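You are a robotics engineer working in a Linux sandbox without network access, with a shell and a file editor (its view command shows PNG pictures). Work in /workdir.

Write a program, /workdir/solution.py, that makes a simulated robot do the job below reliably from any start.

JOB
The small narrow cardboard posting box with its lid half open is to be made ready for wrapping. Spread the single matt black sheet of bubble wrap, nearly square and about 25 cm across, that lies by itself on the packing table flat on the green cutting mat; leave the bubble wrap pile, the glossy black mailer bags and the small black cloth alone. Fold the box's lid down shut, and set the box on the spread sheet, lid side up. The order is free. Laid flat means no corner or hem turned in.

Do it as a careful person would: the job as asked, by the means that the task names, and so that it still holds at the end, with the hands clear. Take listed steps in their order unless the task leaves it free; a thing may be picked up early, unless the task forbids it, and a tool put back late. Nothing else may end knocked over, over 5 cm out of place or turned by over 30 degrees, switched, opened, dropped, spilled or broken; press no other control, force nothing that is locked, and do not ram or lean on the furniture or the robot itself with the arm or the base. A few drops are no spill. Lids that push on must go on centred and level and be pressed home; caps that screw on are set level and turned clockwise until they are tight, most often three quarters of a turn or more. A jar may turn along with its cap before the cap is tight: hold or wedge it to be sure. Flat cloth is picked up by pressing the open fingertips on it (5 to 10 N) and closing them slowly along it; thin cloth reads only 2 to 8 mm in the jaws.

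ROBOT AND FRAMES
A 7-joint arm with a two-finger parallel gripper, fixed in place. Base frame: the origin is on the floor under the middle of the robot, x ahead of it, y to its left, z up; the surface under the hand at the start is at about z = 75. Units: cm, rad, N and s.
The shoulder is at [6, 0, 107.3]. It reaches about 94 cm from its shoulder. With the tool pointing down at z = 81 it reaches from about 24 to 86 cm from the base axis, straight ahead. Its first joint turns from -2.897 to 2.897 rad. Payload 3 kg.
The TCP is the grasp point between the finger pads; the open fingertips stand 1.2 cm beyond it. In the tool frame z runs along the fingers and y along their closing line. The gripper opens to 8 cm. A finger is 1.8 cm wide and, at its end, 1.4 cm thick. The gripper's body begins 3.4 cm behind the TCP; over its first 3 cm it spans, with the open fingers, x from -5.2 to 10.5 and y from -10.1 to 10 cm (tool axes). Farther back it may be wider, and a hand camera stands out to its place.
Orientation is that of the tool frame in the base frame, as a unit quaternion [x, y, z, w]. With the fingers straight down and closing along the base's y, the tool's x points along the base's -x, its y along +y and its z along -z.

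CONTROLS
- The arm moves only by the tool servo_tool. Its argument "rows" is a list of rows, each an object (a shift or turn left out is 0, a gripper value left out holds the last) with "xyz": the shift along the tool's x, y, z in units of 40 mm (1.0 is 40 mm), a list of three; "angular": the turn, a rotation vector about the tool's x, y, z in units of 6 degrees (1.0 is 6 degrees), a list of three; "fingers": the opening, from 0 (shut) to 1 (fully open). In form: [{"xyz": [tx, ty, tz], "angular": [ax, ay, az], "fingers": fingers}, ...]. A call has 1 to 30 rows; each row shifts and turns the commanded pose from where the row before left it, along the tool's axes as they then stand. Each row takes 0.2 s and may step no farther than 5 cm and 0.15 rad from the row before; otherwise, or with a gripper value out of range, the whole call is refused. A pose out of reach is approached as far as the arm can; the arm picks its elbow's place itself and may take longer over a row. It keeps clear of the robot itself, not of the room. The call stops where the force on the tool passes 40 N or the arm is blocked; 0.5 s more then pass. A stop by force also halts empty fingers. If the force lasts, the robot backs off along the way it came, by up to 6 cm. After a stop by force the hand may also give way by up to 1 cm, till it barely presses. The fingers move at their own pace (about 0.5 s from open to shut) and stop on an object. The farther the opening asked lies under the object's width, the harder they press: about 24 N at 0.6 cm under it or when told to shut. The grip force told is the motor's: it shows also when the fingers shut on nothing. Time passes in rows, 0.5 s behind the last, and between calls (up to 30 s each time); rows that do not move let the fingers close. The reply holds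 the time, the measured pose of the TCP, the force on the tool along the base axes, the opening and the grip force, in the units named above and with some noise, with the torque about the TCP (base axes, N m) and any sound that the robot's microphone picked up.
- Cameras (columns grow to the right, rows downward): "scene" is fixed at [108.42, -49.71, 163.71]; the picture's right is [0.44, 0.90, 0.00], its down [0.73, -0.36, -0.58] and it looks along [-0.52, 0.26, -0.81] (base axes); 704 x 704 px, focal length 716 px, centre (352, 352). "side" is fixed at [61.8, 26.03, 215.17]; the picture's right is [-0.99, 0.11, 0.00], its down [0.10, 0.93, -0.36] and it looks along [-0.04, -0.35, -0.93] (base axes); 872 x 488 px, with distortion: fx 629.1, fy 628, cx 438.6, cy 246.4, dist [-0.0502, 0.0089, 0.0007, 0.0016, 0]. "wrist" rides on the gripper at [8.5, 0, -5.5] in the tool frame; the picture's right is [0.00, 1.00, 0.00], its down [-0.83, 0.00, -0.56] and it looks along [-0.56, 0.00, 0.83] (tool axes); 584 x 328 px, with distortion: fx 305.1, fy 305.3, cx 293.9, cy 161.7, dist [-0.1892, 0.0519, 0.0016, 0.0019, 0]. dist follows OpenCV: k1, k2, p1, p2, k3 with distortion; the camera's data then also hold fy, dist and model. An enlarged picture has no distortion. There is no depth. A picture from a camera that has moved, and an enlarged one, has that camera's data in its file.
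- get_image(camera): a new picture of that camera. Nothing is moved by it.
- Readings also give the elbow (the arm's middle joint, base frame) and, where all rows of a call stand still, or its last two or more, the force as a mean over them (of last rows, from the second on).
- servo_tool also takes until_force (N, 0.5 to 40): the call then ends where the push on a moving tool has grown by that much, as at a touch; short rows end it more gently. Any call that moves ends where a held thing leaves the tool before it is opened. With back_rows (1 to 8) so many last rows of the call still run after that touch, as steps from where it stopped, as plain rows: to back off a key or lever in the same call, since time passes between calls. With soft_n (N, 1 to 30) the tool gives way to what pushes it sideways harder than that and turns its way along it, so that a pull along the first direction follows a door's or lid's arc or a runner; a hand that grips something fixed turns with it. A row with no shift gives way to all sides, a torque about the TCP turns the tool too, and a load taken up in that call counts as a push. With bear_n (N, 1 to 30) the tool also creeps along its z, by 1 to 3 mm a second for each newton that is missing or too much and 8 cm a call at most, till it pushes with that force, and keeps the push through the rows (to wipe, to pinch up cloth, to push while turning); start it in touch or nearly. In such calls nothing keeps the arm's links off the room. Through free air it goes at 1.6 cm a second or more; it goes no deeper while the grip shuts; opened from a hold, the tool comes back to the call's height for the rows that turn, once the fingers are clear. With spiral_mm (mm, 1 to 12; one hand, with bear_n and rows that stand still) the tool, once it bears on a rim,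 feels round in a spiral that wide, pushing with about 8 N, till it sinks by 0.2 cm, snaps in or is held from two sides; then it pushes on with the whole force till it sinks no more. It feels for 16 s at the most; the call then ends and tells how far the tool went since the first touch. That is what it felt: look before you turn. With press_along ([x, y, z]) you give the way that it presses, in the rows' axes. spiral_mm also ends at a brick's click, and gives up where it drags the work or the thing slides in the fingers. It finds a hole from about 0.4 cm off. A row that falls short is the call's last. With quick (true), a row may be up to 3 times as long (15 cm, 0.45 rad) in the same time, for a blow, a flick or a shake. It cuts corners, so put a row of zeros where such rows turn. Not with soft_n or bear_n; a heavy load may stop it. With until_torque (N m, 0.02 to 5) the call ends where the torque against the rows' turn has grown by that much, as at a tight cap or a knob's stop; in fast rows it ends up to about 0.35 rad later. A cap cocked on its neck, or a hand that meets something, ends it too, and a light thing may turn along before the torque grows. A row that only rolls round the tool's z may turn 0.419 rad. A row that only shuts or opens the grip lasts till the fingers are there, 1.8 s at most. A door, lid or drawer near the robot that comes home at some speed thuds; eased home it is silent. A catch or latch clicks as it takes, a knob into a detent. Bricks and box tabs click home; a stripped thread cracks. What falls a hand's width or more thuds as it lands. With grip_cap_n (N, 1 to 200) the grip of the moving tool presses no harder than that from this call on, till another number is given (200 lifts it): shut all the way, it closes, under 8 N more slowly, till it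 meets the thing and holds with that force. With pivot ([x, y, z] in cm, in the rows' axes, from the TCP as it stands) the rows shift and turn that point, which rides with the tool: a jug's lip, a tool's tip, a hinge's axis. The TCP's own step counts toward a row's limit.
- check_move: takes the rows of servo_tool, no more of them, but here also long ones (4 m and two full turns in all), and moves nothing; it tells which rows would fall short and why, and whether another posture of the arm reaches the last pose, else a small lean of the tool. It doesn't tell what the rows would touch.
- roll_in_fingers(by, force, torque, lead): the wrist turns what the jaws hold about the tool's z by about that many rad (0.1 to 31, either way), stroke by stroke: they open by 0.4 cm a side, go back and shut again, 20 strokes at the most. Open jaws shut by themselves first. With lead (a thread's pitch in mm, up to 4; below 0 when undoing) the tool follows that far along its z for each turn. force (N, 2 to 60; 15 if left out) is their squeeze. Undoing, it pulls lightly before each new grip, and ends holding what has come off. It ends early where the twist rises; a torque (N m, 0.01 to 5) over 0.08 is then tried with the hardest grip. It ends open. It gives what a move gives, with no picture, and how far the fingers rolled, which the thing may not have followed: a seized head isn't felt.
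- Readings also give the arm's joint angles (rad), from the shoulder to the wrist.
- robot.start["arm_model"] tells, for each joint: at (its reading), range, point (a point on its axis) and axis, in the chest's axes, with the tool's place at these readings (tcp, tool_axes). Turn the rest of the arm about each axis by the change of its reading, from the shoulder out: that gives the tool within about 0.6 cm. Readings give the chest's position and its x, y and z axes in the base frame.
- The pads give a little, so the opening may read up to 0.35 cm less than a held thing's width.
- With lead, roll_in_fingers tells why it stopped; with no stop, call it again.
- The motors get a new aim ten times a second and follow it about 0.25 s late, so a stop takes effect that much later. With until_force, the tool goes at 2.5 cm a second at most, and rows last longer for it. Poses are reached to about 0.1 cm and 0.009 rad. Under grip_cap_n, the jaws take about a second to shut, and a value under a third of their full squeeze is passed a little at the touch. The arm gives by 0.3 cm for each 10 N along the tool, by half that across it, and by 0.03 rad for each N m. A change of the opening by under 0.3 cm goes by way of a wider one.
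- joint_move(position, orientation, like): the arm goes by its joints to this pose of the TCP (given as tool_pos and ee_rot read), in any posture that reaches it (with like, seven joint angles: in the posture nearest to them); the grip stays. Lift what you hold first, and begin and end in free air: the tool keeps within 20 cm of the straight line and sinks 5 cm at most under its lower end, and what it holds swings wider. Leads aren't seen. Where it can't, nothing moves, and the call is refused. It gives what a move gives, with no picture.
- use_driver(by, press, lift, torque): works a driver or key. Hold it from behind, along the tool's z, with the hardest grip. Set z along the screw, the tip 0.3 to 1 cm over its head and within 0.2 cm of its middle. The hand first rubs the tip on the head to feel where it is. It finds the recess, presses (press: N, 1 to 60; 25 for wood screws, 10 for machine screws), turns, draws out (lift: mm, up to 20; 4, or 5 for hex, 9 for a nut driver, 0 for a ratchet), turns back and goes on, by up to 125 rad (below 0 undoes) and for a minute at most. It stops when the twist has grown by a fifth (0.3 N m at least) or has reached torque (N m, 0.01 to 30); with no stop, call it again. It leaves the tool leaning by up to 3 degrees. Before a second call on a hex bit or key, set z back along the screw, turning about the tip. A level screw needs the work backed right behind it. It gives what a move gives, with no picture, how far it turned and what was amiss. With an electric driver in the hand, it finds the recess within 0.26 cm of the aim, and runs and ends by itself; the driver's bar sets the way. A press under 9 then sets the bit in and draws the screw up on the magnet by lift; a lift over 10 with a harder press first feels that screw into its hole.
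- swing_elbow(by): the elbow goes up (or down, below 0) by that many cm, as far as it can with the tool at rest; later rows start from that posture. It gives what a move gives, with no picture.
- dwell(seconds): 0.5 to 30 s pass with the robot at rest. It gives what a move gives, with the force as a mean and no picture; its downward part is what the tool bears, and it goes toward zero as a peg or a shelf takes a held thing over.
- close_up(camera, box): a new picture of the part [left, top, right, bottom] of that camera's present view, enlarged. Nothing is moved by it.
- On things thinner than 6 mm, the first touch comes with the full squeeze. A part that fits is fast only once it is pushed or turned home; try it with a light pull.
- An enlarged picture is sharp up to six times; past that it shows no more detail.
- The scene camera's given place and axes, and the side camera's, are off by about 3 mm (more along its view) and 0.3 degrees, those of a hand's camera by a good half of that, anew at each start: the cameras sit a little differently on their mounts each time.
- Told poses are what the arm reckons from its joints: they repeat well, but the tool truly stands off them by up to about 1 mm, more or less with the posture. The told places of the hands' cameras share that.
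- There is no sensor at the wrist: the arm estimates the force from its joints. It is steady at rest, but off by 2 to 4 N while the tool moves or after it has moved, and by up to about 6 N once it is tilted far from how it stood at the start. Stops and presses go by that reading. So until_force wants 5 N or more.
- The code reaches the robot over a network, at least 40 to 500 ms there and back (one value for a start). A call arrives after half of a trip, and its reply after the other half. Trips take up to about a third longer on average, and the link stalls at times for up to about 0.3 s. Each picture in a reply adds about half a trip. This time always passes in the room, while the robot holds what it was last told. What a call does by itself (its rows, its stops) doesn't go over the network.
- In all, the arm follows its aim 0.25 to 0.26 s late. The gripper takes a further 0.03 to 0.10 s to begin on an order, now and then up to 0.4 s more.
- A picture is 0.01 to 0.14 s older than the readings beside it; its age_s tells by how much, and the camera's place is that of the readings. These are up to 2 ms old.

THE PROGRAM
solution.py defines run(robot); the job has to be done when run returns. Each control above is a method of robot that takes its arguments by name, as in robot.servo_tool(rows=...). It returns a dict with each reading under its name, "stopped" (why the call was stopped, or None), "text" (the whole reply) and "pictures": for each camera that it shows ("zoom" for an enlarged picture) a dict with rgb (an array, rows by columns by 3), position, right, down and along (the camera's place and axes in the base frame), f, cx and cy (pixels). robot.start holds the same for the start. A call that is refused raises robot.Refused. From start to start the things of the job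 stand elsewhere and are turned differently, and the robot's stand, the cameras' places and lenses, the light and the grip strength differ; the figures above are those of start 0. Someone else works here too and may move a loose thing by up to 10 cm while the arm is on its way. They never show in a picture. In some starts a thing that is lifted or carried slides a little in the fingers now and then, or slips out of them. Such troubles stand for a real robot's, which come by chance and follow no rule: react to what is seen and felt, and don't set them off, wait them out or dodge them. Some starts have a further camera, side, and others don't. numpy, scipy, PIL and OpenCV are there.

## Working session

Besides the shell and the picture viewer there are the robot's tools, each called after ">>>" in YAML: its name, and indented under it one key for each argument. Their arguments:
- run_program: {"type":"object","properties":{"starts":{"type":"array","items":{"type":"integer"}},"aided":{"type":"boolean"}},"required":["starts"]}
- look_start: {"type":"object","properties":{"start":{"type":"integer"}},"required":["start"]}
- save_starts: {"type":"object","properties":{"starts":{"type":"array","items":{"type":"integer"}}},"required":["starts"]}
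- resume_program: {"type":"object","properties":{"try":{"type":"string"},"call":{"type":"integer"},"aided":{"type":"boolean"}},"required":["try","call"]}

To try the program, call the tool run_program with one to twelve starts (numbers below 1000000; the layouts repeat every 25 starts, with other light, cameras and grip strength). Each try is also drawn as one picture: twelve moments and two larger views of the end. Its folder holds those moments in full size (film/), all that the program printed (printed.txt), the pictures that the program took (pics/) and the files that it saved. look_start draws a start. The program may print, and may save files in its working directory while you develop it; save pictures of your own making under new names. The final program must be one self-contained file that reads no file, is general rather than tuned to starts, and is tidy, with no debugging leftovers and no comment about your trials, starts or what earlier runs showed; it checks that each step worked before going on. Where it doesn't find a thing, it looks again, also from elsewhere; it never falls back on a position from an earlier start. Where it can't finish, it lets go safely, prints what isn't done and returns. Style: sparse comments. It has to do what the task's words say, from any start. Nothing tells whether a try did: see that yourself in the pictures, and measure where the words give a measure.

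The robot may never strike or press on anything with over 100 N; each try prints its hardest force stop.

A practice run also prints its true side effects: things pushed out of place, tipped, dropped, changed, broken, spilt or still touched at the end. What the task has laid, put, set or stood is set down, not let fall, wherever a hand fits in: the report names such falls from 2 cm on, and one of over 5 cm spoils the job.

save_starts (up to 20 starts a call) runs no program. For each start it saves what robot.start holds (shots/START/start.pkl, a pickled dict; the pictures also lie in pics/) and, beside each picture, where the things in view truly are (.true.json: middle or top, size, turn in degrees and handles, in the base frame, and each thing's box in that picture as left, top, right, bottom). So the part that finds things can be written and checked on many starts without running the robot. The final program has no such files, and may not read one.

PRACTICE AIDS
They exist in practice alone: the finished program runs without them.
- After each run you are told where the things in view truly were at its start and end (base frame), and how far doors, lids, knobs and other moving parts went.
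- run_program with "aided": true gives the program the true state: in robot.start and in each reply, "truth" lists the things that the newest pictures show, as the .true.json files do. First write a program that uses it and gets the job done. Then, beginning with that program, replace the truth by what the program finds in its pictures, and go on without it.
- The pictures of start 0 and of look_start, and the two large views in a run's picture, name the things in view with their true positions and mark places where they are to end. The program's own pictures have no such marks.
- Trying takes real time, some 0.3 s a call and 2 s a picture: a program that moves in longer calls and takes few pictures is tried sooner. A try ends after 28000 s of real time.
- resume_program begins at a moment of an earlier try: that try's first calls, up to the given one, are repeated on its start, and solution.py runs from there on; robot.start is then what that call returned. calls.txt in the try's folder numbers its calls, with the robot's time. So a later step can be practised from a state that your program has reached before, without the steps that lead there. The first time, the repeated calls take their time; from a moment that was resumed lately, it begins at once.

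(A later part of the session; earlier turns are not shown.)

```bash
cd /workdir && wc -l dev/vis.py dev/act.py && cat dev/vis.py
```

```text
  254 dev/vis.py
  391 dev/act.py
  645 total
"""Shut the posting box, spread the bubble wrap sheet on the mat and set the box on it."""
from dataclasses import dataclass
from itertools import chain

import cv2
import numpy as np
from scipy.ndimage import map_coordinates
from scipy.optimize import minimize
from scipy.spatial.transform import Rotation

# Lengths are in cm; heights are taken from the table top.
TABLE = 75.0
UP = np.array([0.0, 0.0, 1.0])
DOWN = np.diag([-1.0, 1.0, -1.0])
CAMERA = np.array([8.5, 0.0, -5.5])
OPEN, PINCHED = 8.0, 0.15
HALF_OPEN, TUCKED = 0.4, 1.15
SHEET = np.array([25.0, 22.5])
BOX = np.array([16.9, 6.2])
WALL, HINGE, LID, FLAP = 3.55, np.array([-2.95, 3.75]), 5.75, 2.75
CELL = 0.5
GRID = np.stack(np.meshgrid(np.arange(10, 110, CELL), np.arange(-55, 50, CELL)), -1)
RADIUS = np.linalg.norm(GRID, axis=-1)
LOOKOUTS = [(42, 7), (70, -8), (70, 14), (44, -18), (78, -26), (44, 26)]
# Camera stances: height, distance behind the place looked at, and the hand's tilt.
HIGH, OVER, LOW = (46, 10, -0.4), (38, 13.5, -0.2), (21, 10.2, -0.2)
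TOP, SIDE = (24, 10, -0.15), (30, 9.7, -0.15)


def axes(yaw):
    return np.array([[np.cos(yaw), np.sin(yaw)], [-np.sin(yaw), np.cos(yaw)]])


def wrap(angle, period=np.pi):
    return (angle + period / 2) % period - period / 2


def at(xy, height):
    xy = np.asarray(xy, float)
    return np.concatenate([xy, np.full(xy.shape[:-1] + (1,), TABLE + height)], -1)


def above(value, limit, width):
    return np.clip(0.5 + (value - limit) / width, 0, 1)


@dataclass
class Patch:
    """A rectangle lying on the table."""
    centre: np.ndarray
    yaw: float
    size: np.ndarray

    def corners(self):
        return at(self.centre + np.array([[1, 1], [-1, 1], [-1, -1], [1, -1]]) * self.size / 2 @ axes(self.yaw), 0.2)

    def crosswise(self):
        return Patch(self.centre, wrap(self.yaw + np.pi / 2), self.size[::-1])

    def distance(self, xy):
        return (np.abs((xy - self.centre) @ axes(self.yaw).T) - self.size / 2).max(-1)

    def near(self, other, distance, angle):
        return np.linalg.norm(self.centre - other.centre) < distance and abs(wrap(self.yaw - other.yaw)) < angle


@dataclass
class Box:
    """The posting box: facing points to its front wall, lid is the lid's rise, flap the tuck flap's bend."""
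    centre: np.ndarray
    facing: float
    lid: float
    flap: float
    base: float

    @property
    def front(self):
        return np.append(axes(self.facing)[0], 0)

    @property
    def footprint(self):
        return Patch(self.centre, wrap(self.facing + np.pi / 2), BOX)

    def corners(self):
        rim = HINGE + LID * axes(self.lid)[0]
        tip = rim + FLAP * axes(self.lid - self.flap)[0]
        end, side = BOX / 2
        half = np.array([[-side, end, 0], [side, end, 0], [-side, end - 0.1, HINGE[1]], [side, end, WALL],
                         [rim[0], end - 0.15, rim[1]], [tip[0], end - 1.7, tip[1]]])
        local = np.vstack([half, half * [1, -1, 1]])
        return np.column_stack([self.centre + local[:, :2] @ axes(self.facing), TABLE + self.base + local[:, 2]])


def colours(rgb, blur):
    """Brightness and the red and blue tints of each pixel."""
    red, green, blue = cv2.split(cv2.GaussianBlur(rgb.astype(np.float32), (0, 0), blur) + 2)
    return green, np.log(red / green), np.log(blue / green)


def table_colour(pictures):
    """The commonest dark grey, which is the table top's."""
    level, red, blue = np.concatenate([np.reshape(colours(p["rgb"], 2), (3, -1)) for p in pictures], 1)
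    dark = (level > 25) & (level < 110) & (np.abs(red) < 0.25) & (np.abs(blue) < 0.25)
    counts, reds, blues = np.histogram2d(red[dark], blue[dark], 100, [[-0.25, 0.25]] * 2)
    i, j = np.unravel_index(cv2.GaussianBlur(counts, (0, 0), 1.2).argmax(), counts.shape)
    near = dark & (np.hypot(red - reds[i], blue - blues[j]) < 0.025)
    return [float(np.median(channel[near])) for channel in (level, red, blue)]


class View:
    """A hand camera picture, with layers that tell how like each material its pixels are."""

    def __init__(self, picture, hiding, grey):
        self.camera = picture
        self.seen = 1 - np.max([self.mask(body) for body in hiding], 0)
        level, red, blue = colours(picture["rgb"], 0.6)
        level, red, blue = level / grey[0], red - grey[1], blue - grey[2]
        tan = above(red - blue, 0.22, 0.12) * above(-red, -0.3, 0.08) * above(red, 0.02, 0.06)
        card = np.maximum(tan * (0.65 + 0.35 * above(level, 1.3, 0.6)), 0.5 * above(-level, -0.4, 0.2))
        level, red, blue = colours(picture["rgb"], 1.2)
        level, red, blue = level / grey[0], red - grey[1], blue - grey[2]
        green = above(-red - blue, 0.24, 0.12) * above(-red, 0.12, 0.1) * above(level, 0.55, 0.3)
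        dark = (1 - green) * above(blue - red, -0.12, 0.1) * above(-level, -1.8, 0.4)
        sheet = dark * above(blue - red, 0.045, 0.09)
        table = (dark - sheet) * above(level, 0.55, 0.2)
        bare = np.minimum(table + green + above(red, 0.3, 0.08), 1)
        self.layers = {"card": card, "green": green, "dark": dark, "sheet": sheet, "table": table,
                       "seen": self.seen, "bare": bare, "ground": np.minimum(bare + dark, 1)}

    def rays(self, points):
        cam = self.camera
        offset = points - cam["position"]
        depth = np.maximum(offset @ cam["along"], 0.5)
        return np.stack([offset @ cam["right"] / depth, offset @ cam["down"] / depth], -1)

    def pixels(self, rays):
        cam = self.camera
        x, y = np.moveaxis(np.clip(rays, -3, 3), -1, 0)
        if cam.get("dist") is not None:
            k1, k2, p1, p2, k3 = cam["dist"]
            r = x * x + y * y
            x, y = x * k + 2 * p1 * x * y + p2 * (r + 2 * x * x), y * k + p1 * (r + 2 * y * y) + 2 * p2 * x * y
        return np.stack([cam["cx"] + cam["f"] * x, cam["cy"] + cam.get("fy", cam["f"]) * y], -1)

    def outline(self, corners):
        """The silhouette of a convex body, as closely spaced pixels."""
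        rays = self.rays(corners)
        order = cv2.convexHull(rays.astype(np.float32), returnPoints=False)[:, 0]
        hull = rays[np.append(order, order[0])]
        run = np.append(0, np.cumsum(np.linalg.norm(np.diff(hull, axis=0), axis=1)))
        steps = np.union1d(run, np.linspace(0, run[-1], 1000))
        return self.pixels(np.column_stack([np.interp(steps, run, axis) for axis in hull.T]))

    def mask(self, corners):
        blank = np.zeros(self.camera["rgb"].shape[:2], np.float32)
        return cv2.fillPoly(blank, [self.outline(corners).astype(np.int32)], 1)

    def sample(self, layer, points):
        """The layer's values at a 2-D array of points, and whether each is in sight."""
        pixels = self.pixels(self.rays(points)).astype(np.float32) - 0.5
        seen = cv2.remap(self.seen, pixels, None, cv2.INTER_LINEAR)
        return cv2.remap(self.layers[layer], pixels, None, cv2.INTER_LINEAR) * seen, seen

    def mean(self, layer, patch):
        spots = np.stack(np.meshgrid(*np.linspace(-patch.size / 2, patch.size / 2, 20).T), -1)
        return self.sample(layer, at(patch.centre + spots @ axes(patch.yaw), 0.2))[0].mean()

    def contrast(self, layer, thing):
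        """How much more of the layer lies inside the thing's silhouette than just round it."""
        inside = self.mask(thing.corners())
        rim = cv2.dilate(inside, np.ones((15, 15))) - inside
        inner, outer = ((self.layers[layer] * self.seen * zone).sum() / max((self.seen * zone).sum(), 1)
                        for zone in (inside, rim))
        return inner - outer


def plan(views, layer, height=0.2):
    """The layer on GRID as if seen from straight above, and where it is in sight."""
    total, seen = np.sum([view.sample(layer, at(GRID, height)) for view in views], 0)
    return total / np.maximum(seen, 1), np.minimum(seen, 1)


def search(views, layer, around, size, gap, height, cost=0.0):
    """The rectangle most like one layer with another all round it, and a score of up to 1."""
    (inner, seen), (outer, _) = plan(views, layer, height), plan(views, around, height)
    span = np.arange(-22, 22.1, CELL)
    offsets = np.stack(np.meshgrid(span, span), -1)
    found, best = None, -np.inf
    for yaw in np.radians(np.arange(-90, 90, 7.5)):
        distance = Patch(np.zeros(2), yaw, size).distance(offsets)
        score = np.where((RADIUS > 26) & (RADIUS < 90), -1.0, -np.inf) - cost
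        for value, zone, least in ((inner, distance < 0, 0.8), (outer, np.abs(distance - gap - 1) < 1, 0.6)):
            kernel = zone.astype(np.float32) / zone.sum()
            mean, share = (cv2.filter2D(a, -1, kernel, borderType=cv2.BORDER_CONSTANT) for a in (value, seen))
            score = score + mean / np.maximum(share, least)
        if score.max() > best:
            found, best = Patch(GRID.reshape(-1, 2)[score.argmax()], yaw, size), score.max()
    return found, best


def spot_box(view):
    rough, score = search([view], "card", "ground", np.array([15, 5]), 2.5, 3.5)
    return rough if score > 0.7 else None


def spot_sheet(views):
    rough, score = search(views, "sheet", "bare", SHEET - 1, 1, 0.2)
    return rough if score > 0.45 else None


def fit(views, layer, build, guesses, scales, likely=lambda thing: 1.0):
    """The thing build(parameters) whose silhouettes cover the layer best."""
    sums = [np.pad(np.cumsum((2 * view.layers[layer] - 1) * view.seen, 1), ((1, 1), (1, 0))) for view in views]

    def loss(scaled):
        thing = build(scaled * scales)
        corners, total = thing.corners(), 0.0
        for view, rows in zip(views, sums):
            edge = view.outline(corners)
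            x, y = (edge[1:] + edge[:-1]).T / 2
            total -= map_coordinates(rows, [y + 0.5, x], order=1, mode="nearest") @ np.diff(edge[:, 1])
        return total * likely(thing)

    def descend(scaled):
        for size in (1.0, 0.4):
            simplex = scaled + size * np.vstack([0 * scaled, np.eye(len(scaled))])
            scaled = minimize(loss, scaled, method="Nelder-Mead",
                              options={"initial_simplex": simplex, "xatol": 0.02, "fatol": 0.5}).x
        return scaled

    return build(min((descend(np.asarray(guess) / scales) for guess in guesses), key=loss) * scales)


def fit_patch(view, layer, rough):
    patch = fit([view], layer, lambda p: Patch(p[:2], p[2], np.abs(p[3:])),
                [[*rough.centre, rough.yaw, *rough.size]], np.array([1, 1, 0.06, 1, 1]))
    return patch.crosswise() if patch.size[0] < patch.size[1] else patch


def fit_box(views, rough, base, felt_shut):
    """Place and shape of the box, tried both ways round; a lid that was felt shut must clearly look open."""
    def likely(box):
        return 1 - 0.03 * felt_shut * (box.lid + max(np.pi / 2 - box.flap, 0))

    guesses = [[*rough.centre, rough.yaw + side, lid, 1.5] for side in (-np.pi / 2, np.pi / 2) for lid in (0.1, 0.8)]
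    return fit(views, "card", lambda p: Box(p[:2], p[2], np.clip(p[3], 0, 2.2), np.clip(p[4], 0.2, 1.85), base),
               guesses, np.array([0.7, 0.7, 0.06, 0.15, 0.2]), likely)


def track_box(view, box):
    """The place of a box whose shape is known."""
    return fit([view], "card", lambda p: Box(p[:2], p[2], box.lid, box.flap, box.base),
               [[*box.centre, box.facing]], np.array([0.7, 0.7, 0.06]))
```

```bash
cd /workdir && cat dev/act.py
```

```text
class Unfinished(Exception):
    """A step that cannot be done."""


def orientation(yaw, tilt, roll):
    """Fingers down, with the hand camera facing along yaw."""
    return Rotation.from_euler("ZYX", [yaw, -tilt, roll]).as_matrix() @ DOWN


class Arm:
    def __init__(self, robot):
        self.robot = robot
        self.favoured = 0.0
        self.read(robot.start)

    def read(self, reply):
        self.position = np.array(reply["tool_pos"], float)
        self.rotation = Rotation.from_quat(reply["ee_rot"]).as_matrix()
        self.angles = Rotation.from_matrix(self.rotation @ DOWN).as_euler("ZYX") * [1, -1, 1]
        self.gap = reply["finger_gap"]
        return not reply.get("stopped")

    def servo(self, rows, **options):
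        return all(self.read(self.robot.servo_tool(rows=rows[i:i + 30], **options)) for i in range(0, len(rows), 30))

    def move(self, points, angles=None, gap=None, step=4.0, turn=0.12, **options):
        """Go through the points, turning on the way to the first; False if the arm stopped or fell short."""
        pose, rows = np.r_[self.position, self.angles], []
        rotation = self.rotation
        for point in np.atleast_2d(points):
            change = np.r_[point, self.angles if angles is None else angles] - pose
            count = int(max(np.linalg.norm(change[:3]) / step, np.abs(change[3:]).sum() / turn)) + 1
            for _ in range(count):
                pose = pose + change / count
                previous, rotation = rotation, orientation(*pose[3:])
                spin = Rotation.from_matrix(previous.T @ rotation).as_rotvec()
                rows.append({"xyz": (previous.T @ change[:3] / count / 4).tolist(),
                             "angular": (spin / np.radians(6)).tolist()})
        if gap is not None:
            rows[0]["fingers"] = gap / OPEN
        return self.servo(rows, **options) and np.linalg.norm(self.position - pose[:3]) < 1

    def fingers(self, gaps, **options):
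        return self.servo([{"fingers": float(gap / OPEN)} for gap in gaps], **options)

    def rise(self, height, **options):
        if self.position[2] < TABLE + height - 1:
            self.move(at(self.position[:2], height), **options)

    def heading(self, yaw):
        """Of the two hand headings along a line, the nearer, unless it is far from the favoured one."""
        nearer = self.angles[0] + wrap(yaw - self.angles[0])
        return nearer if abs(nearer - self.favoured) < 1.7 else self.favoured + wrap(yaw - self.favoured)

    def shot(self):
        """A hand camera picture, and the corners of the fingers that stand in it."""
        picture = self.robot.get_image(camera="wrist")["pictures"]["wrist"]
        finger = np.array([[x, self.gap / 2 + y, z] for x in (-1.15, 1.15)
                           for y, z in ((-0.3, 1.3), (1.4, 1.3), (-0.3, -3.4), (2.6, -3.4))])
        return picture, [self.position + finger * [1, side, 1] @ self.rotation.T for side in (-1, 1)]

    def look(self, xy, yaw, height, back, tilt, aside=0.0):
        """Take a shot from so far above, behind and beside a place."""
        self.rise(12)
        angles = (yaw, tilt, 0)
        eye = at(xy + np.array([-back, aside]) @ axes(yaw), height)
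        self.move(eye - orientation(*angles) @ CAMERA, angles, OPEN)
        return self.shot()


class Job:
    def __init__(self, robot):
        self.arm = Arm(robot)
        self.felt_shut = self.lid_shut = self.sheet_spread = self.box_placed = False
        self.grey = self.overview = self.mat = self.clutter = self.target = self.box = self.sheet = None

    def look(self, *where, hiding=()):
        picture, fingers = self.arm.look(*where)
        view = View(picture, [*fingers, *hiding], self.grey)
        if self.mat is not None:
            # Glare takes the sheet's tint away, but on the mat anything dark is the sheet.
            view.layers["sheet"] = np.maximum(view.layers["sheet"], view.layers["dark"] * view.mask(self.mat.corners()))
        return view

    def sweep(self):
        for xy in LOOKOUTS:
            yield self.look(np.array(xy), 0, *HIGH)

    def survey(self):
        """Learn the table's colour, and choose the sheet's place on the free part of the mat."""
        shots = [self.arm.look(np.array(xy), 0, *HIGH) for xy in LOOKOUTS[:2]]
        self.grey = table_colour([picture for picture, _ in shots])
        self.overview = [View(*shot, self.grey) for shot in shots]
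        self.box, self.sheet = spot_box(self.overview[1]), spot_sheet(self.overview)
        for view in chain(self.overview[1:], self.sweep()):
            rough, score = search([view], "green", "ground", SHEET, 0, 0.2)
            mat = fit_patch(view, "green", rough)
            if score > 0.4 and np.all(mat.size > 0.85 * SHEET) and view.mean("seen", mat) > 0.75:
                break
        else:
            raise Unfinished("the cutting mat was not found")
        yaw = wrap(mat.yaw)
        left = axes(yaw)[1]
        borders = {side: Patch(mat.centre + side * left * (mat.size[1] / 2 + 10), yaw, np.array([40, 20]))
                   for side in (-1, 1)}
        crowded = min(borders, key=lambda side: view.mean("ground", borders[side]))
        shift = max(0.0, (SHEET[1] - mat.size[1]) / 2 + 1.0)
        self.mat, self.clutter = mat, borders[crowded].corners()
        self.target = Patch(mat.centre - crowded * shift * left, yaw, SHEET)
        # With the hand facing the crowded side, its camera stands out over the free one.
        self.arm.favoured = yaw + 0.4 * crowded

    def base(self, xy):
        """The height of what a box stands on there."""
        on_sheet = self.sheet is not None and self.sheet.distance(xy) < 0
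        return 0.2 * (self.mat.distance(xy) < 0) + 0.35 * on_sheet

    def find_box(self):
        """Look at the box from above and from both sides."""
        for rough in chain([self.box], map(spot_box, self.sweep())):
            for _ in range(4):
                if rough is None:
                    break
                yaw = self.arm.heading(rough.yaw)
                views = [self.look(rough.centre, yaw, *TOP, hiding=[self.clutter])]
                aimed, rough = rough, spot_box(views[0])
                if rough is None or not rough.near(aimed, 3.5, 0.25):
                    continue
                outward = np.copysign(1, aimed.centre @ axes(yaw)[1])
                views += [self.look(aimed.centre, yaw, *SIDE, aside * outward, hiding=[self.clutter])
                          for aside in (9, -16)]
                box = fit_box(views, rough, self.base(rough.centre), self.felt_shut)
                log("box", box.centre.round(2), np.degrees([box.facing, box.lid, box.flap]).round(1), [round(float(view.contrast("card", box)), 2) for view in views])  #DBG
                if all(self.still_there(box, view, 1.2) for view in views):
                    self.box = box.footprint
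                    return box
        raise Unfinished("the posting box was not found")

    def still_there(self, box, view, distance):
        """The box's place in a new view, or None if it has gone from where it was."""
        now = track_box(view, box)
        log("track", (now.centre - box.centre).round(2), np.degrees(now.facing - box.facing).round(1), round(float(view.contrast("card", now)), 2))  #DBG
        if view.contrast("card", now) > 0.5 and now.footprint.near(box.footprint, distance, 0.15):
            self.box = now.footprint
            return now
        return None

    def squeeze(self, gap):
        self.arm.fingers(np.linspace(OPEN, gap, 4)[1:], grip_cap_n=10)
        for _ in range(4):
            self.arm.fingers([gap] * 2)
            if self.arm.gap < gap + 0.3:
                return True
        return False

    def fold_flap(self, box):
        """Pinch the lid from hinge to tuck flap, so that the flap will go down inside the front wall."""
        arm, yaw = self.arm, self.arm.heading(box.footprint.yaw)
        lean = np.clip(box.lid - 0.26, 0.17, 0.49)
        forward = box.front * np.cos(lean) + UP * np.sin(lean)
        upward = UP * np.cos(lean) - box.front * np.sin(lean)
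        angles = (yaw, 0, lean * np.sign(box.front[:2] @ axes(yaw)[1]))
        grasp = at(box.centre, box.base + HINGE[1]) + box.front * HINGE[0] + forward * 2.75 - upward * 0.5
        arm.move(grasp + upward * 6.5, angles, OPEN)
        if not self.still_there(box, View(*arm.shot(), self.grey), 1.0):
            return None
        arm.move(grasp + upward * 4, angles)
        folded = arm.move(grasp, angles, step=0.6, until_force=10) and self.squeeze(6.1)
        arm.fingers([OPEN] * 3)
        arm.move(grasp + upward * 8, angles)
        return self.still_there(box, self.look(box.centre, yaw, *TOP), 2.0) if folded else None

    def tuck_in(self, box):
        """Squeeze a front wall or flap that stands out back against the box."""
        arm, angles = self.arm, (self.arm.heading(box.footprint.yaw), 0, 0)
        grasp = at(box.centre, box.base + 3) + box.front * 0.8
        arm.move(grasp + UP * 7, angles, OPEN)
        if arm.move(grasp, angles, step=0.6, until_force=10):
            self.squeeze(5.8)
        arm.fingers([OPEN] * 3)
        arm.rise(12)

    def press_lid(self, box):
        """Follow the lid down with the shut fingertips; True if it went all the way."""
        arm, angles = self.arm, (self.arm.heading(box.footprint.yaw), 0, 0)
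        arc = [at(box.centre, box.base + 5.0 + 4.3 * np.sin(rise)) + box.front * (4.3 * np.cos(rise) - 4.2)
               for rise in np.linspace(np.clip(box.lid, 0.15, 1.0), 0.05, 8)]
        arm.move(arc[0] + UP * 2, angles, 0, grip_cap_n=200)
        touched = not (arm.move(arc, angles, step=0.2, until_force=8)
                       and arm.move(arc[-1] - UP * 1.1, angles, step=0.12, until_force=6))
        height = arm.position[2] - TABLE - box.base
        log("press", touched, round(height, 2))  #DBG
        arm.rise(12)
        self.felt_shut = bool(touched and height < 5.35)
        return self.felt_shut

    def shut_lid(self):
        self.lid_shut, pressed = False, None
        for _ in range(7):
            box = self.find_box()
            if box.lid > HALF_OPEN:
                box = self.fold_flap(box)
                pressed = self.press_lid(box) if box else None
            elif box.flap < TUCKED or pressed is False:
                self.tuck_in(box)
                pressed = None
            elif pressed:
                self.lid_shut = True
                return
            else:
                pressed = self.press_lid(box)

    def carry_box(self, box, goal):
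        """Take the shut box by its long walls and set it down at goal; False if it got away."""
        arm, yaw = self.arm, self.arm.heading(box.footprint.yaw)
        arm.move(at(box.centre, box.base + 8), (yaw, 0, 0), OPEN)
        if not self.still_there(box, View(*arm.shot(), self.grey), 1.0):
            return False
        held = arm.move(at(box.centre, box.base + 2), step=1.0, until_force=10)
        if held:
            arm.fingers([0] * 6, grip_cap_n=8)
            held = abs(arm.gap - BOX[1]) < 0.8
        if held:
            width = arm.gap
            if arm.move(at(box.centre, box.base + 4.5), step=1.0):
                way = [at((box.centre + goal.centre) / 2, 5.5), at(goal.centre, 5.9)]
                arm.move(way, (arm.heading(goal.yaw), 0, 0), step=1.5, turn=0.08)
            self.box = Patch(arm.position[:2], arm.angles[0], BOX)
            if arm.gap > width - 1:
                arm.move(at(self.box.centre, self.base(self.box.centre) + 1.5), step=0.3, until_force=6)
            held = abs(arm.gap - width) < 0.3
            log("set down", arm.position, arm.gap)  #DBG
        arm.fingers([OPEN] * 3)
        arm.rise(12, step=1.5)
        return held

    def place_box(self):
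        """Set the box across the sheet's middle, where it also holds down the crease of the pinch."""
        seat, set_down = self.sheet.crosswise(), False
        for _ in range(6):
            box = self.find_box()
            if self.lid_shut and (box.lid > HALF_OPEN or box.flap < TUCKED):
                self.shut_lid()
                box = self.find_box()
            if set_down and box.footprint.near(seat, 2.0, 0.25):
                return
            set_down = self.carry_box(box, seat)

    def clear_box_away(self):
        box = self.find_box()
        room = np.minimum(self.target.distance(GRID), self.sheet.distance(GRID))
        cost = ((room < 11) | (RADIUS > 82)) + 0.01 * np.linalg.norm(GRID - box.centre, axis=-1)
        spot, score = search(self.overview, "table", "ground", BOX, 3, 0, cost)
        log("park", spot, score)  #DBG
        if score < 0.3:
            raise Unfinished("the box is in the sheet's way, and there is no room for it")
        self.carry_box(box, spot)
        self.find_box()

    def box_in_way(self):
        corners = self.box.corners()[:, :2]
        edge = np.linspace(corners, np.roll(corners, 1, 0), 10)
        return min(self.target.distance(edge).min(), self.sheet.distance(edge).min()) < 0.4

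    def find_sheet(self):
        """Look at the sheet from above; True if it lies open with all four corners out."""
        hiding = [Box(self.box.centre, self.box.yaw + np.pi / 2, 0, np.pi / 2, 0.5).corners()]
        for rough in chain([self.sheet], (spot_sheet([view]) for view in self.sweep())):
            for yaw in (0, -0.4, 0.4):
                if rough is None:
                    break
                view = self.look(rough.centre, yaw, *OVER, hiding=hiding)
                aimed, rough = rough, spot_sheet([view])
                if rough is not None and np.linalg.norm(rough.centre - aimed.centre) < 4:
                    sheet = fit_patch(view, "sheet", rough)
                    # A crease can make it look square; then it is taken to lie the way round that it did.
                    if np.ptp(sheet.size) < 1 and self.sheet and abs(wrap(sheet.yaw - self.sheet.yaw)) > np.pi / 4:
                        sheet = sheet.crosswise()
                    self.sheet = sheet
                    corners = Patch(sheet.centre, sheet.yaw, sheet.size - 4).corners()[:, :2]
                    filled = [view.mean("dark", Patch(xy, sheet.yaw, np.array([2, 2]))) for xy in corners]
                    log("sheet", sheet.centre.round(2), np.degrees(sheet.yaw).round(1), sheet.size.round(2), np.round(filled, 2))  #DBG
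                    return min(filled) > 0.6 and np.all(np.abs(sheet.size - SHEET) < [2.2, 1.6])
        raise Unfinished("the bubble wrap sheet was not found")

    def sheet_still_there(self):
        return fit_patch(self.look(self.sheet.centre, 0, *LOW), "sheet", self.sheet).near(self.sheet, 2, 0.2)

    def touch(self, xy, yaw, gap):
        """Lower the fingertips on to the sheet; False if they meet something else first."""
        arm, angles = self.arm, (yaw, 0, 0)
        arm.move(at(xy, 7), angles, gap, step=2.5, grip_cap_n=200)
        if arm.move(at(xy, 2.6), angles, step=1.0, until_force=8):
            arm.move(at(xy, 0.8), angles, step=0.3, until_force=5.5)
        return arm.position[2] < TABLE + 3

    def pinch_spot(self):
        """The place on the sheet nearest to its middle that is clear of the box."""
        span = np.arange(-8, 8.1, CELL)
        offsets = np.stack(np.meshgrid(span, span), -1).reshape(-1, 2)
        spots = self.sheet.centre + offsets @ axes(self.sheet.yaw)
        return spots[np.argmin(np.linalg.norm(offsets, axis=1) + 3 * np.maximum(5.5 - self.box.distance(spots), 0))]

    def carry_sheet(self):
        """Pinch up the sheet's middle, carry it over, and let it open out on the mat."""
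        arm, sheet, spot = self.arm, self.sheet, self.pinch_spot()
        yaw = arm.heading(sheet.crosswise().yaw)
        offset = (spot - sheet.centre) @ axes(yaw).T
        if self.touch(spot, yaw, 5.5):
            arm.fingers([5.5] * 3 + [*np.linspace(5, 0, 10), 0, 0], bear_n=7)
            log("pinch", arm.position, arm.gap, offset)  #DBG
            # If something stands on the mat by now, the sheet goes back to where it lay.
            for place in (self.target, sheet):
                if arm.gap < PINCHED or not arm.move(at(arm.position[:2], 18), step=1.5):
                    break
                yaw = arm.heading(place.crosswise().yaw)
                spot = place.centre + offset @ axes(yaw)
                arm.move(at(spot, 18), (yaw, 0, 0), step=2.0)
                log("carried", arm.position, arm.gap)  #DBG
                self.sheet = Patch(arm.position[:2] - offset @ axes(yaw), place.yaw, SHEET)
                if arm.gap < PINCHED or self.touch(spot, yaw, None):
                    break
            if arm.position[2] < TABLE + 3:
                arm.fingers([0, 0, *np.linspace(0.6, OPEN, 12)], bear_n=4)
        arm.fingers([OPEN] * 2)
        arm.rise(12)

    def slide_sheet(self):
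        """Move the sheet the last bit under the spread fingertips."""
        arm = self.arm
        if self.touch(self.sheet.centre, arm.heading(self.sheet.crosswise().yaw), OPEN):
            arm.fingers([OPEN] * 2, bear_n=5)
            arm.move(np.append(self.target.centre, arm.position[2]), (arm.heading(self.target.crosswise().yaw), 0, 0),
                     step=0.25, turn=0.02, bear_n=5)
        arm.rise(12)

    def spread_sheet(self):
        slack, lifts = 1, 0
        for turn in range(12):
            settled = self.find_sheet() or lifts > 3
            arrived = self.sheet.near(self.target, 4, 0.3)
            if settled and self.sheet.near(self.target, 0.7 * slack, 0.04 * slack):
                return
            # A sheet that was lost on the way may lie on the box, and has to come off it first.
            if self.box_in_way() and (arrived or not lifts):
                self.clear_box_away()
            elif settled and arrived:
                self.slide_sheet()
                slack += 0.4
            elif lifts or turn > 2 or self.sheet_still_there():
                self.carry_sheet()
                lifts += 1
        raise Unfinished("the sheet could not be brought to its place")

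    def do(self):
        self.survey()
        log("target", self.target)  #DBG
        self.shut_lid()
        for _ in range(3):
            if not self.sheet_spread:
                self.spread_sheet()
            if not self.box_placed:
                self.place_box()
            self.shut_lid()
            self.sheet_spread = self.find_sheet() and self.sheet.near(self.target, 2.5, 0.15)
            self.box_placed = self.sheet_spread and self.box.near(self.sheet.crosswise(), 3.0, 0.4)
            if self.box_placed:
                return

    def let_go(self):
        arm = self.arm
        if PINCHED < arm.gap < OPEN - 1:
            arm.move(at(arm.position[:2], 1.0), step=0.5, until_force=6)
        arm.fingers([OPEN] * 3)
        arm.rise(20)


def run(robot):
    job = Job(robot)
    try:
        job.do()
    except (Unfinished, robot.Refused) as reason:
        print("Stopped:", reason)
        job.let_go()
    for done, what in ((job.lid_shut, "the lid is not shut"),
                       (job.sheet_spread, "the sheet is not spread on the mat"),
                       (job.box_placed, "the box is not on the sheet")):
        if not done:
            print("Not done:", what)
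```

```bash
cd /workdir && cat dev/build.sh dev/shim.py dev/ld.py dev/ds.py dev/mont.py && cat dev/screen.py && ls runs | tail -30 && nproc
```

```text
#!/bin/bash
cd /workdir
if [ $# = 0 ]; then cat dev/vis.py dev/act.py | grep -v '#DBG$' > solution.py; else cat dev/vis.py dev/act.py $@ > solution.py; fi
python -c "import ast;ast.parse(open('solution.py').read())"


import pickle, sys
_run = run
def log(*a):
    with open('trace.txt', 'a') as f: print('   >>', *a, file=f)
class Spy:
    def __init__(s, robot):
        s._r = robot; s.log = []; s.acc = {}; s.last = robot.start; s.n = 0; s.upd(robot.start)
    def upd(s, o):
        for t in o.get('truth') or []:
            if t['name'] != 'cutting mat' or 'top' in t: s.acc[t['name']] = t
    def __getattr__(s, k):
        return getattr(s._r, k)
    def servo_tool(s, **kw):
        o = s.last = s._r.servo_tool(**kw); s.n += 1
        with open('trace.txt', 'a') as f:
            print(s.n, *[n for n in (sys._getframe(i).f_code.co_name for i in range(2, 7)) if n not in ("servo", "<genexpr>", "faulty")][:2], o['clock'], o['tool_pos'], o['ft_force'], o['finger_gap'], o['stopped'], [l for l in o['text'].split('\n') if 'sound' in l.lower() or 'heard' in l.lower()], file=f)
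        return o
    def get_image(s, camera):
        o = s._r.get_image(camera=camera); s.upd(o); s.n += 1
        names = [sys._getframe(i).f_code.co_name for i in range(2, 7)]
        tag = [n for n in names if n not in ('look', '<listcomp>', '<genexpr>', 'shot')][0]
        s.log.append((tag, o['pictures'][camera], o.get('truth'), dict(s.acc), {k: s.last[k] for k in ['tool_pos', 'ee_rot', 'finger_gap', 'clock']}))
        T = {}
        for t in o.get('truth') or []: T.setdefault(t['name'], t)
        line = ''
        if 'posting box lid' in T:
            l = T['posting box lid']; line += ' pivot %s ' % l['pivot']
            line += str({t['name'].replace('box ', ''): t['now'] for t in o['truth'] if 'now' in t and np.linalg.norm(np.array(t['centre']) - l['centre']) < 10 and t['now'] != 90.0 and t['name'] != 'corner tab'})
        if 'bubble wrap sheet' in T:
            t = T['bubble wrap sheet']; k = np.array(t['own_corners']); e = k[0] - k[1] + k[3] - k[2]
            line += ' sheet %s yaw %.1f top %s open %s' % (t['centre'], np.degrees(np.arctan2(e[1], e[0])), t['top_z'], t['lies_open'])
        with open('trace.txt', 'a') as f: print(s.n, 'PIC', tag, line, file=f)
        return o
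def run(robot):
    spy = Spy(robot)
    try:
        _run(spy)
    finally:
        pickle.dump((None, spy.log), open('log.pkl', 'wb'))
import json, glob, numpy as np
from PIL import Image
def load(f):
    p = json.load(open(f[:-4] + '.json'))
    for k in ('position', 'right', 'down', 'along'): p[k] = np.array(p[k], float)
    p['rgb'] = np.array(Image.open(f).convert('RGB'))
    return p
def fingers(p, gap=8.0):
    y = p['right'] / np.linalg.norm(p['right']); x = -0.83 * p['down'] - 0.56 * p['along']; x /= np.linalg.norm(x); z = np.cross(x, y)
    R = np.column_stack([x, y, z]); pos = p['position'] - R @ np.array([8.5, 0, -5.5])
    f = np.array([[a, gap / 2 + b, c] for a in (-1.15, 1.15) for b, c in ((-0.3, 1.3), (1.4, 1.3), (-0.3, -3.4), (2.6, -3.4))])
    return [pos + f * [1, s, 1] @ R.T for s in (-1, 1)]
def wrist(d):
    return [f for f in sorted(glob.glob(d + '/pics/*_wrist.png'), key=lambda f: int(f.split('/')[-1].split('_')[0])) if '/000_' not in f]
# dataset of untouched-scene pictures per start: dict start -> dict(survey, box, sheet pictures, truth)
import re, pickle, os
def truth(start):
    s = start % 25; T = {}
    for f in glob.glob(f'shots/{s}/pics/*.true.json'):
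        j = json.load(open(f)); j = j if isinstance(j, list) else j.get('things', j)
        for t in j: T.setdefault(t['name'], t)
    return T
def runs():
    out = {}
    for d in sorted(glob.glob('runs/0*_start*')):
        n, s = map(int, re.match(r'runs/(\d+)_start(\d+)', d).groups())
        if n >= 15 and n not in (16, 25) and len(wrist(d)) >= 6: out[s] = d
    return out
def true_box(start):
    T = truth(start)
    if 'posting box lid' not in T: return None
    l = T['posting box lid']; d = np.array(l['axis'][:2]); p = np.array(l['pivot'][:2]); c = np.array(l['centre'][:2])
    f = np.array([-d[1], d[0]]); f = f * np.sign(f @ (c - p)) / np.linalg.norm(f)
    return Box(p + 2.9 * f, np.arctan2(f[1], f[0]), np.radians(44.4), np.pi / 2, 0)
import sys
from PIL import Image, ImageDraw
# mont.py out cols width files...
out,cols,w=sys.argv[1],int(sys.argv[2]),int(sys.argv[3]); fs=sys.argv[4:]
ims=[Image.open(f).convert('RGB') for f in fs]
ims=[i.resize((w,int(i.height*w/i.width)),Image.LANCZOS) for i in ims]
rows=[ims[i:i+cols] for i in range(0,len(ims),cols)]
H=sum(max(i.height for i in r) for r in rows)
W=Image.new('RGB',(cols*w,H)); y=0;k=0
for r in rows:
    for j,i in enumerate(r):
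        W.paste(i,(j*w,y)); ImageDraw.Draw(W).text((j*w+3,y+3),'/'.join(fs[k].split('/')[-3:]),fill='yellow'); k+=1
    y+=max(i.height for i in r)
W.save(out)
exec(open('dev/vis_v2.py').read()); exec(open('dev/ld.py').read()); exec(open('dev/ds.py').read())
out=[]
for s,d in [(s,f'shots/{s}') for s in list(range(40))+list(range(100,200))]+[(70,'runs/027_start70'),(73,'runs/027_start73')]:
    p=load(d+'/pics/000_scene.png'); w=load(d+'/pics/000_wrist.png'); T=truth(s)
    v=View(p,[np.array([[0,0,0],[0,0,1.],[0,1,0]])],[50,0,0]); g,red,blue=colours(p['rgb'],2.5)
    y=T['bubble wrap sheet']['centre'][1] if 'bubble wrap sheet' in T else 11
    b=true_box(s)
    m=v.mask(Patch(np.array([58,y+0.5]),0,np.array([62,27])).corners())*(1-v.mask(Patch(np.array([41,y]),0,SHEET+3).corners()))
    mb=v.mask(b.corners()) if b else 0*m
    m=(m>0)&(cv2.dilate(mb,np.ones((25,25)))==0); mb=cv2.erode(mb,np.ones((5,5)))>0
    L=np.percentile(g[m],[5,50,95]); t=np.percentile((red-blue)[m],[5,50,95])
    ms=v.mask(Patch(np.array([41,y]),0,SHEET-2).corners())>0
    out.append((s,L[1],L[2]/L[0],t[2]-t[0],t[1],np.percentile(g[mb],90)/L[1] if mb.any() else 0,np.percentile(g[ms],90)/L[1],np.median(w['rgb'][...,1]),np.median(np.log((w['rgb'][...,0]+2.)/(w['rgb'][...,2]+2.)))))
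A=np.array(out); np.save('pics/screen.npy',A)
for j,n in enumerate(['level','range','tintrange','tint','box/table','sheet/table','wristlevel','wristtint'],1):
    o=np.argsort(A[:,j]); f=lambda k:' '.join('%d:%.2f'%(A[i,0],A[i,j]) for i in k)
    print(n,'| low',f(o[:3]),'| med %.2f'%np.median(A[:,j]),'| high',f(o[::-1][:7]),'| 70/73',A[-2:,j].round(2))
022_start5
022_start6
023_start1
023_start2
023_start3
023_start9
024_start58
024_start60
024_start61
024_start62
024_start63
024_start64
024_start65
024_start66
025_start65
026_start10
026_start16
026_start8
027_start68
027_start69
027_start70
027_start71
027_start72
027_start73
027_start74
027_start75
027_start77
027_start79
027_start84
027_start92
2
```

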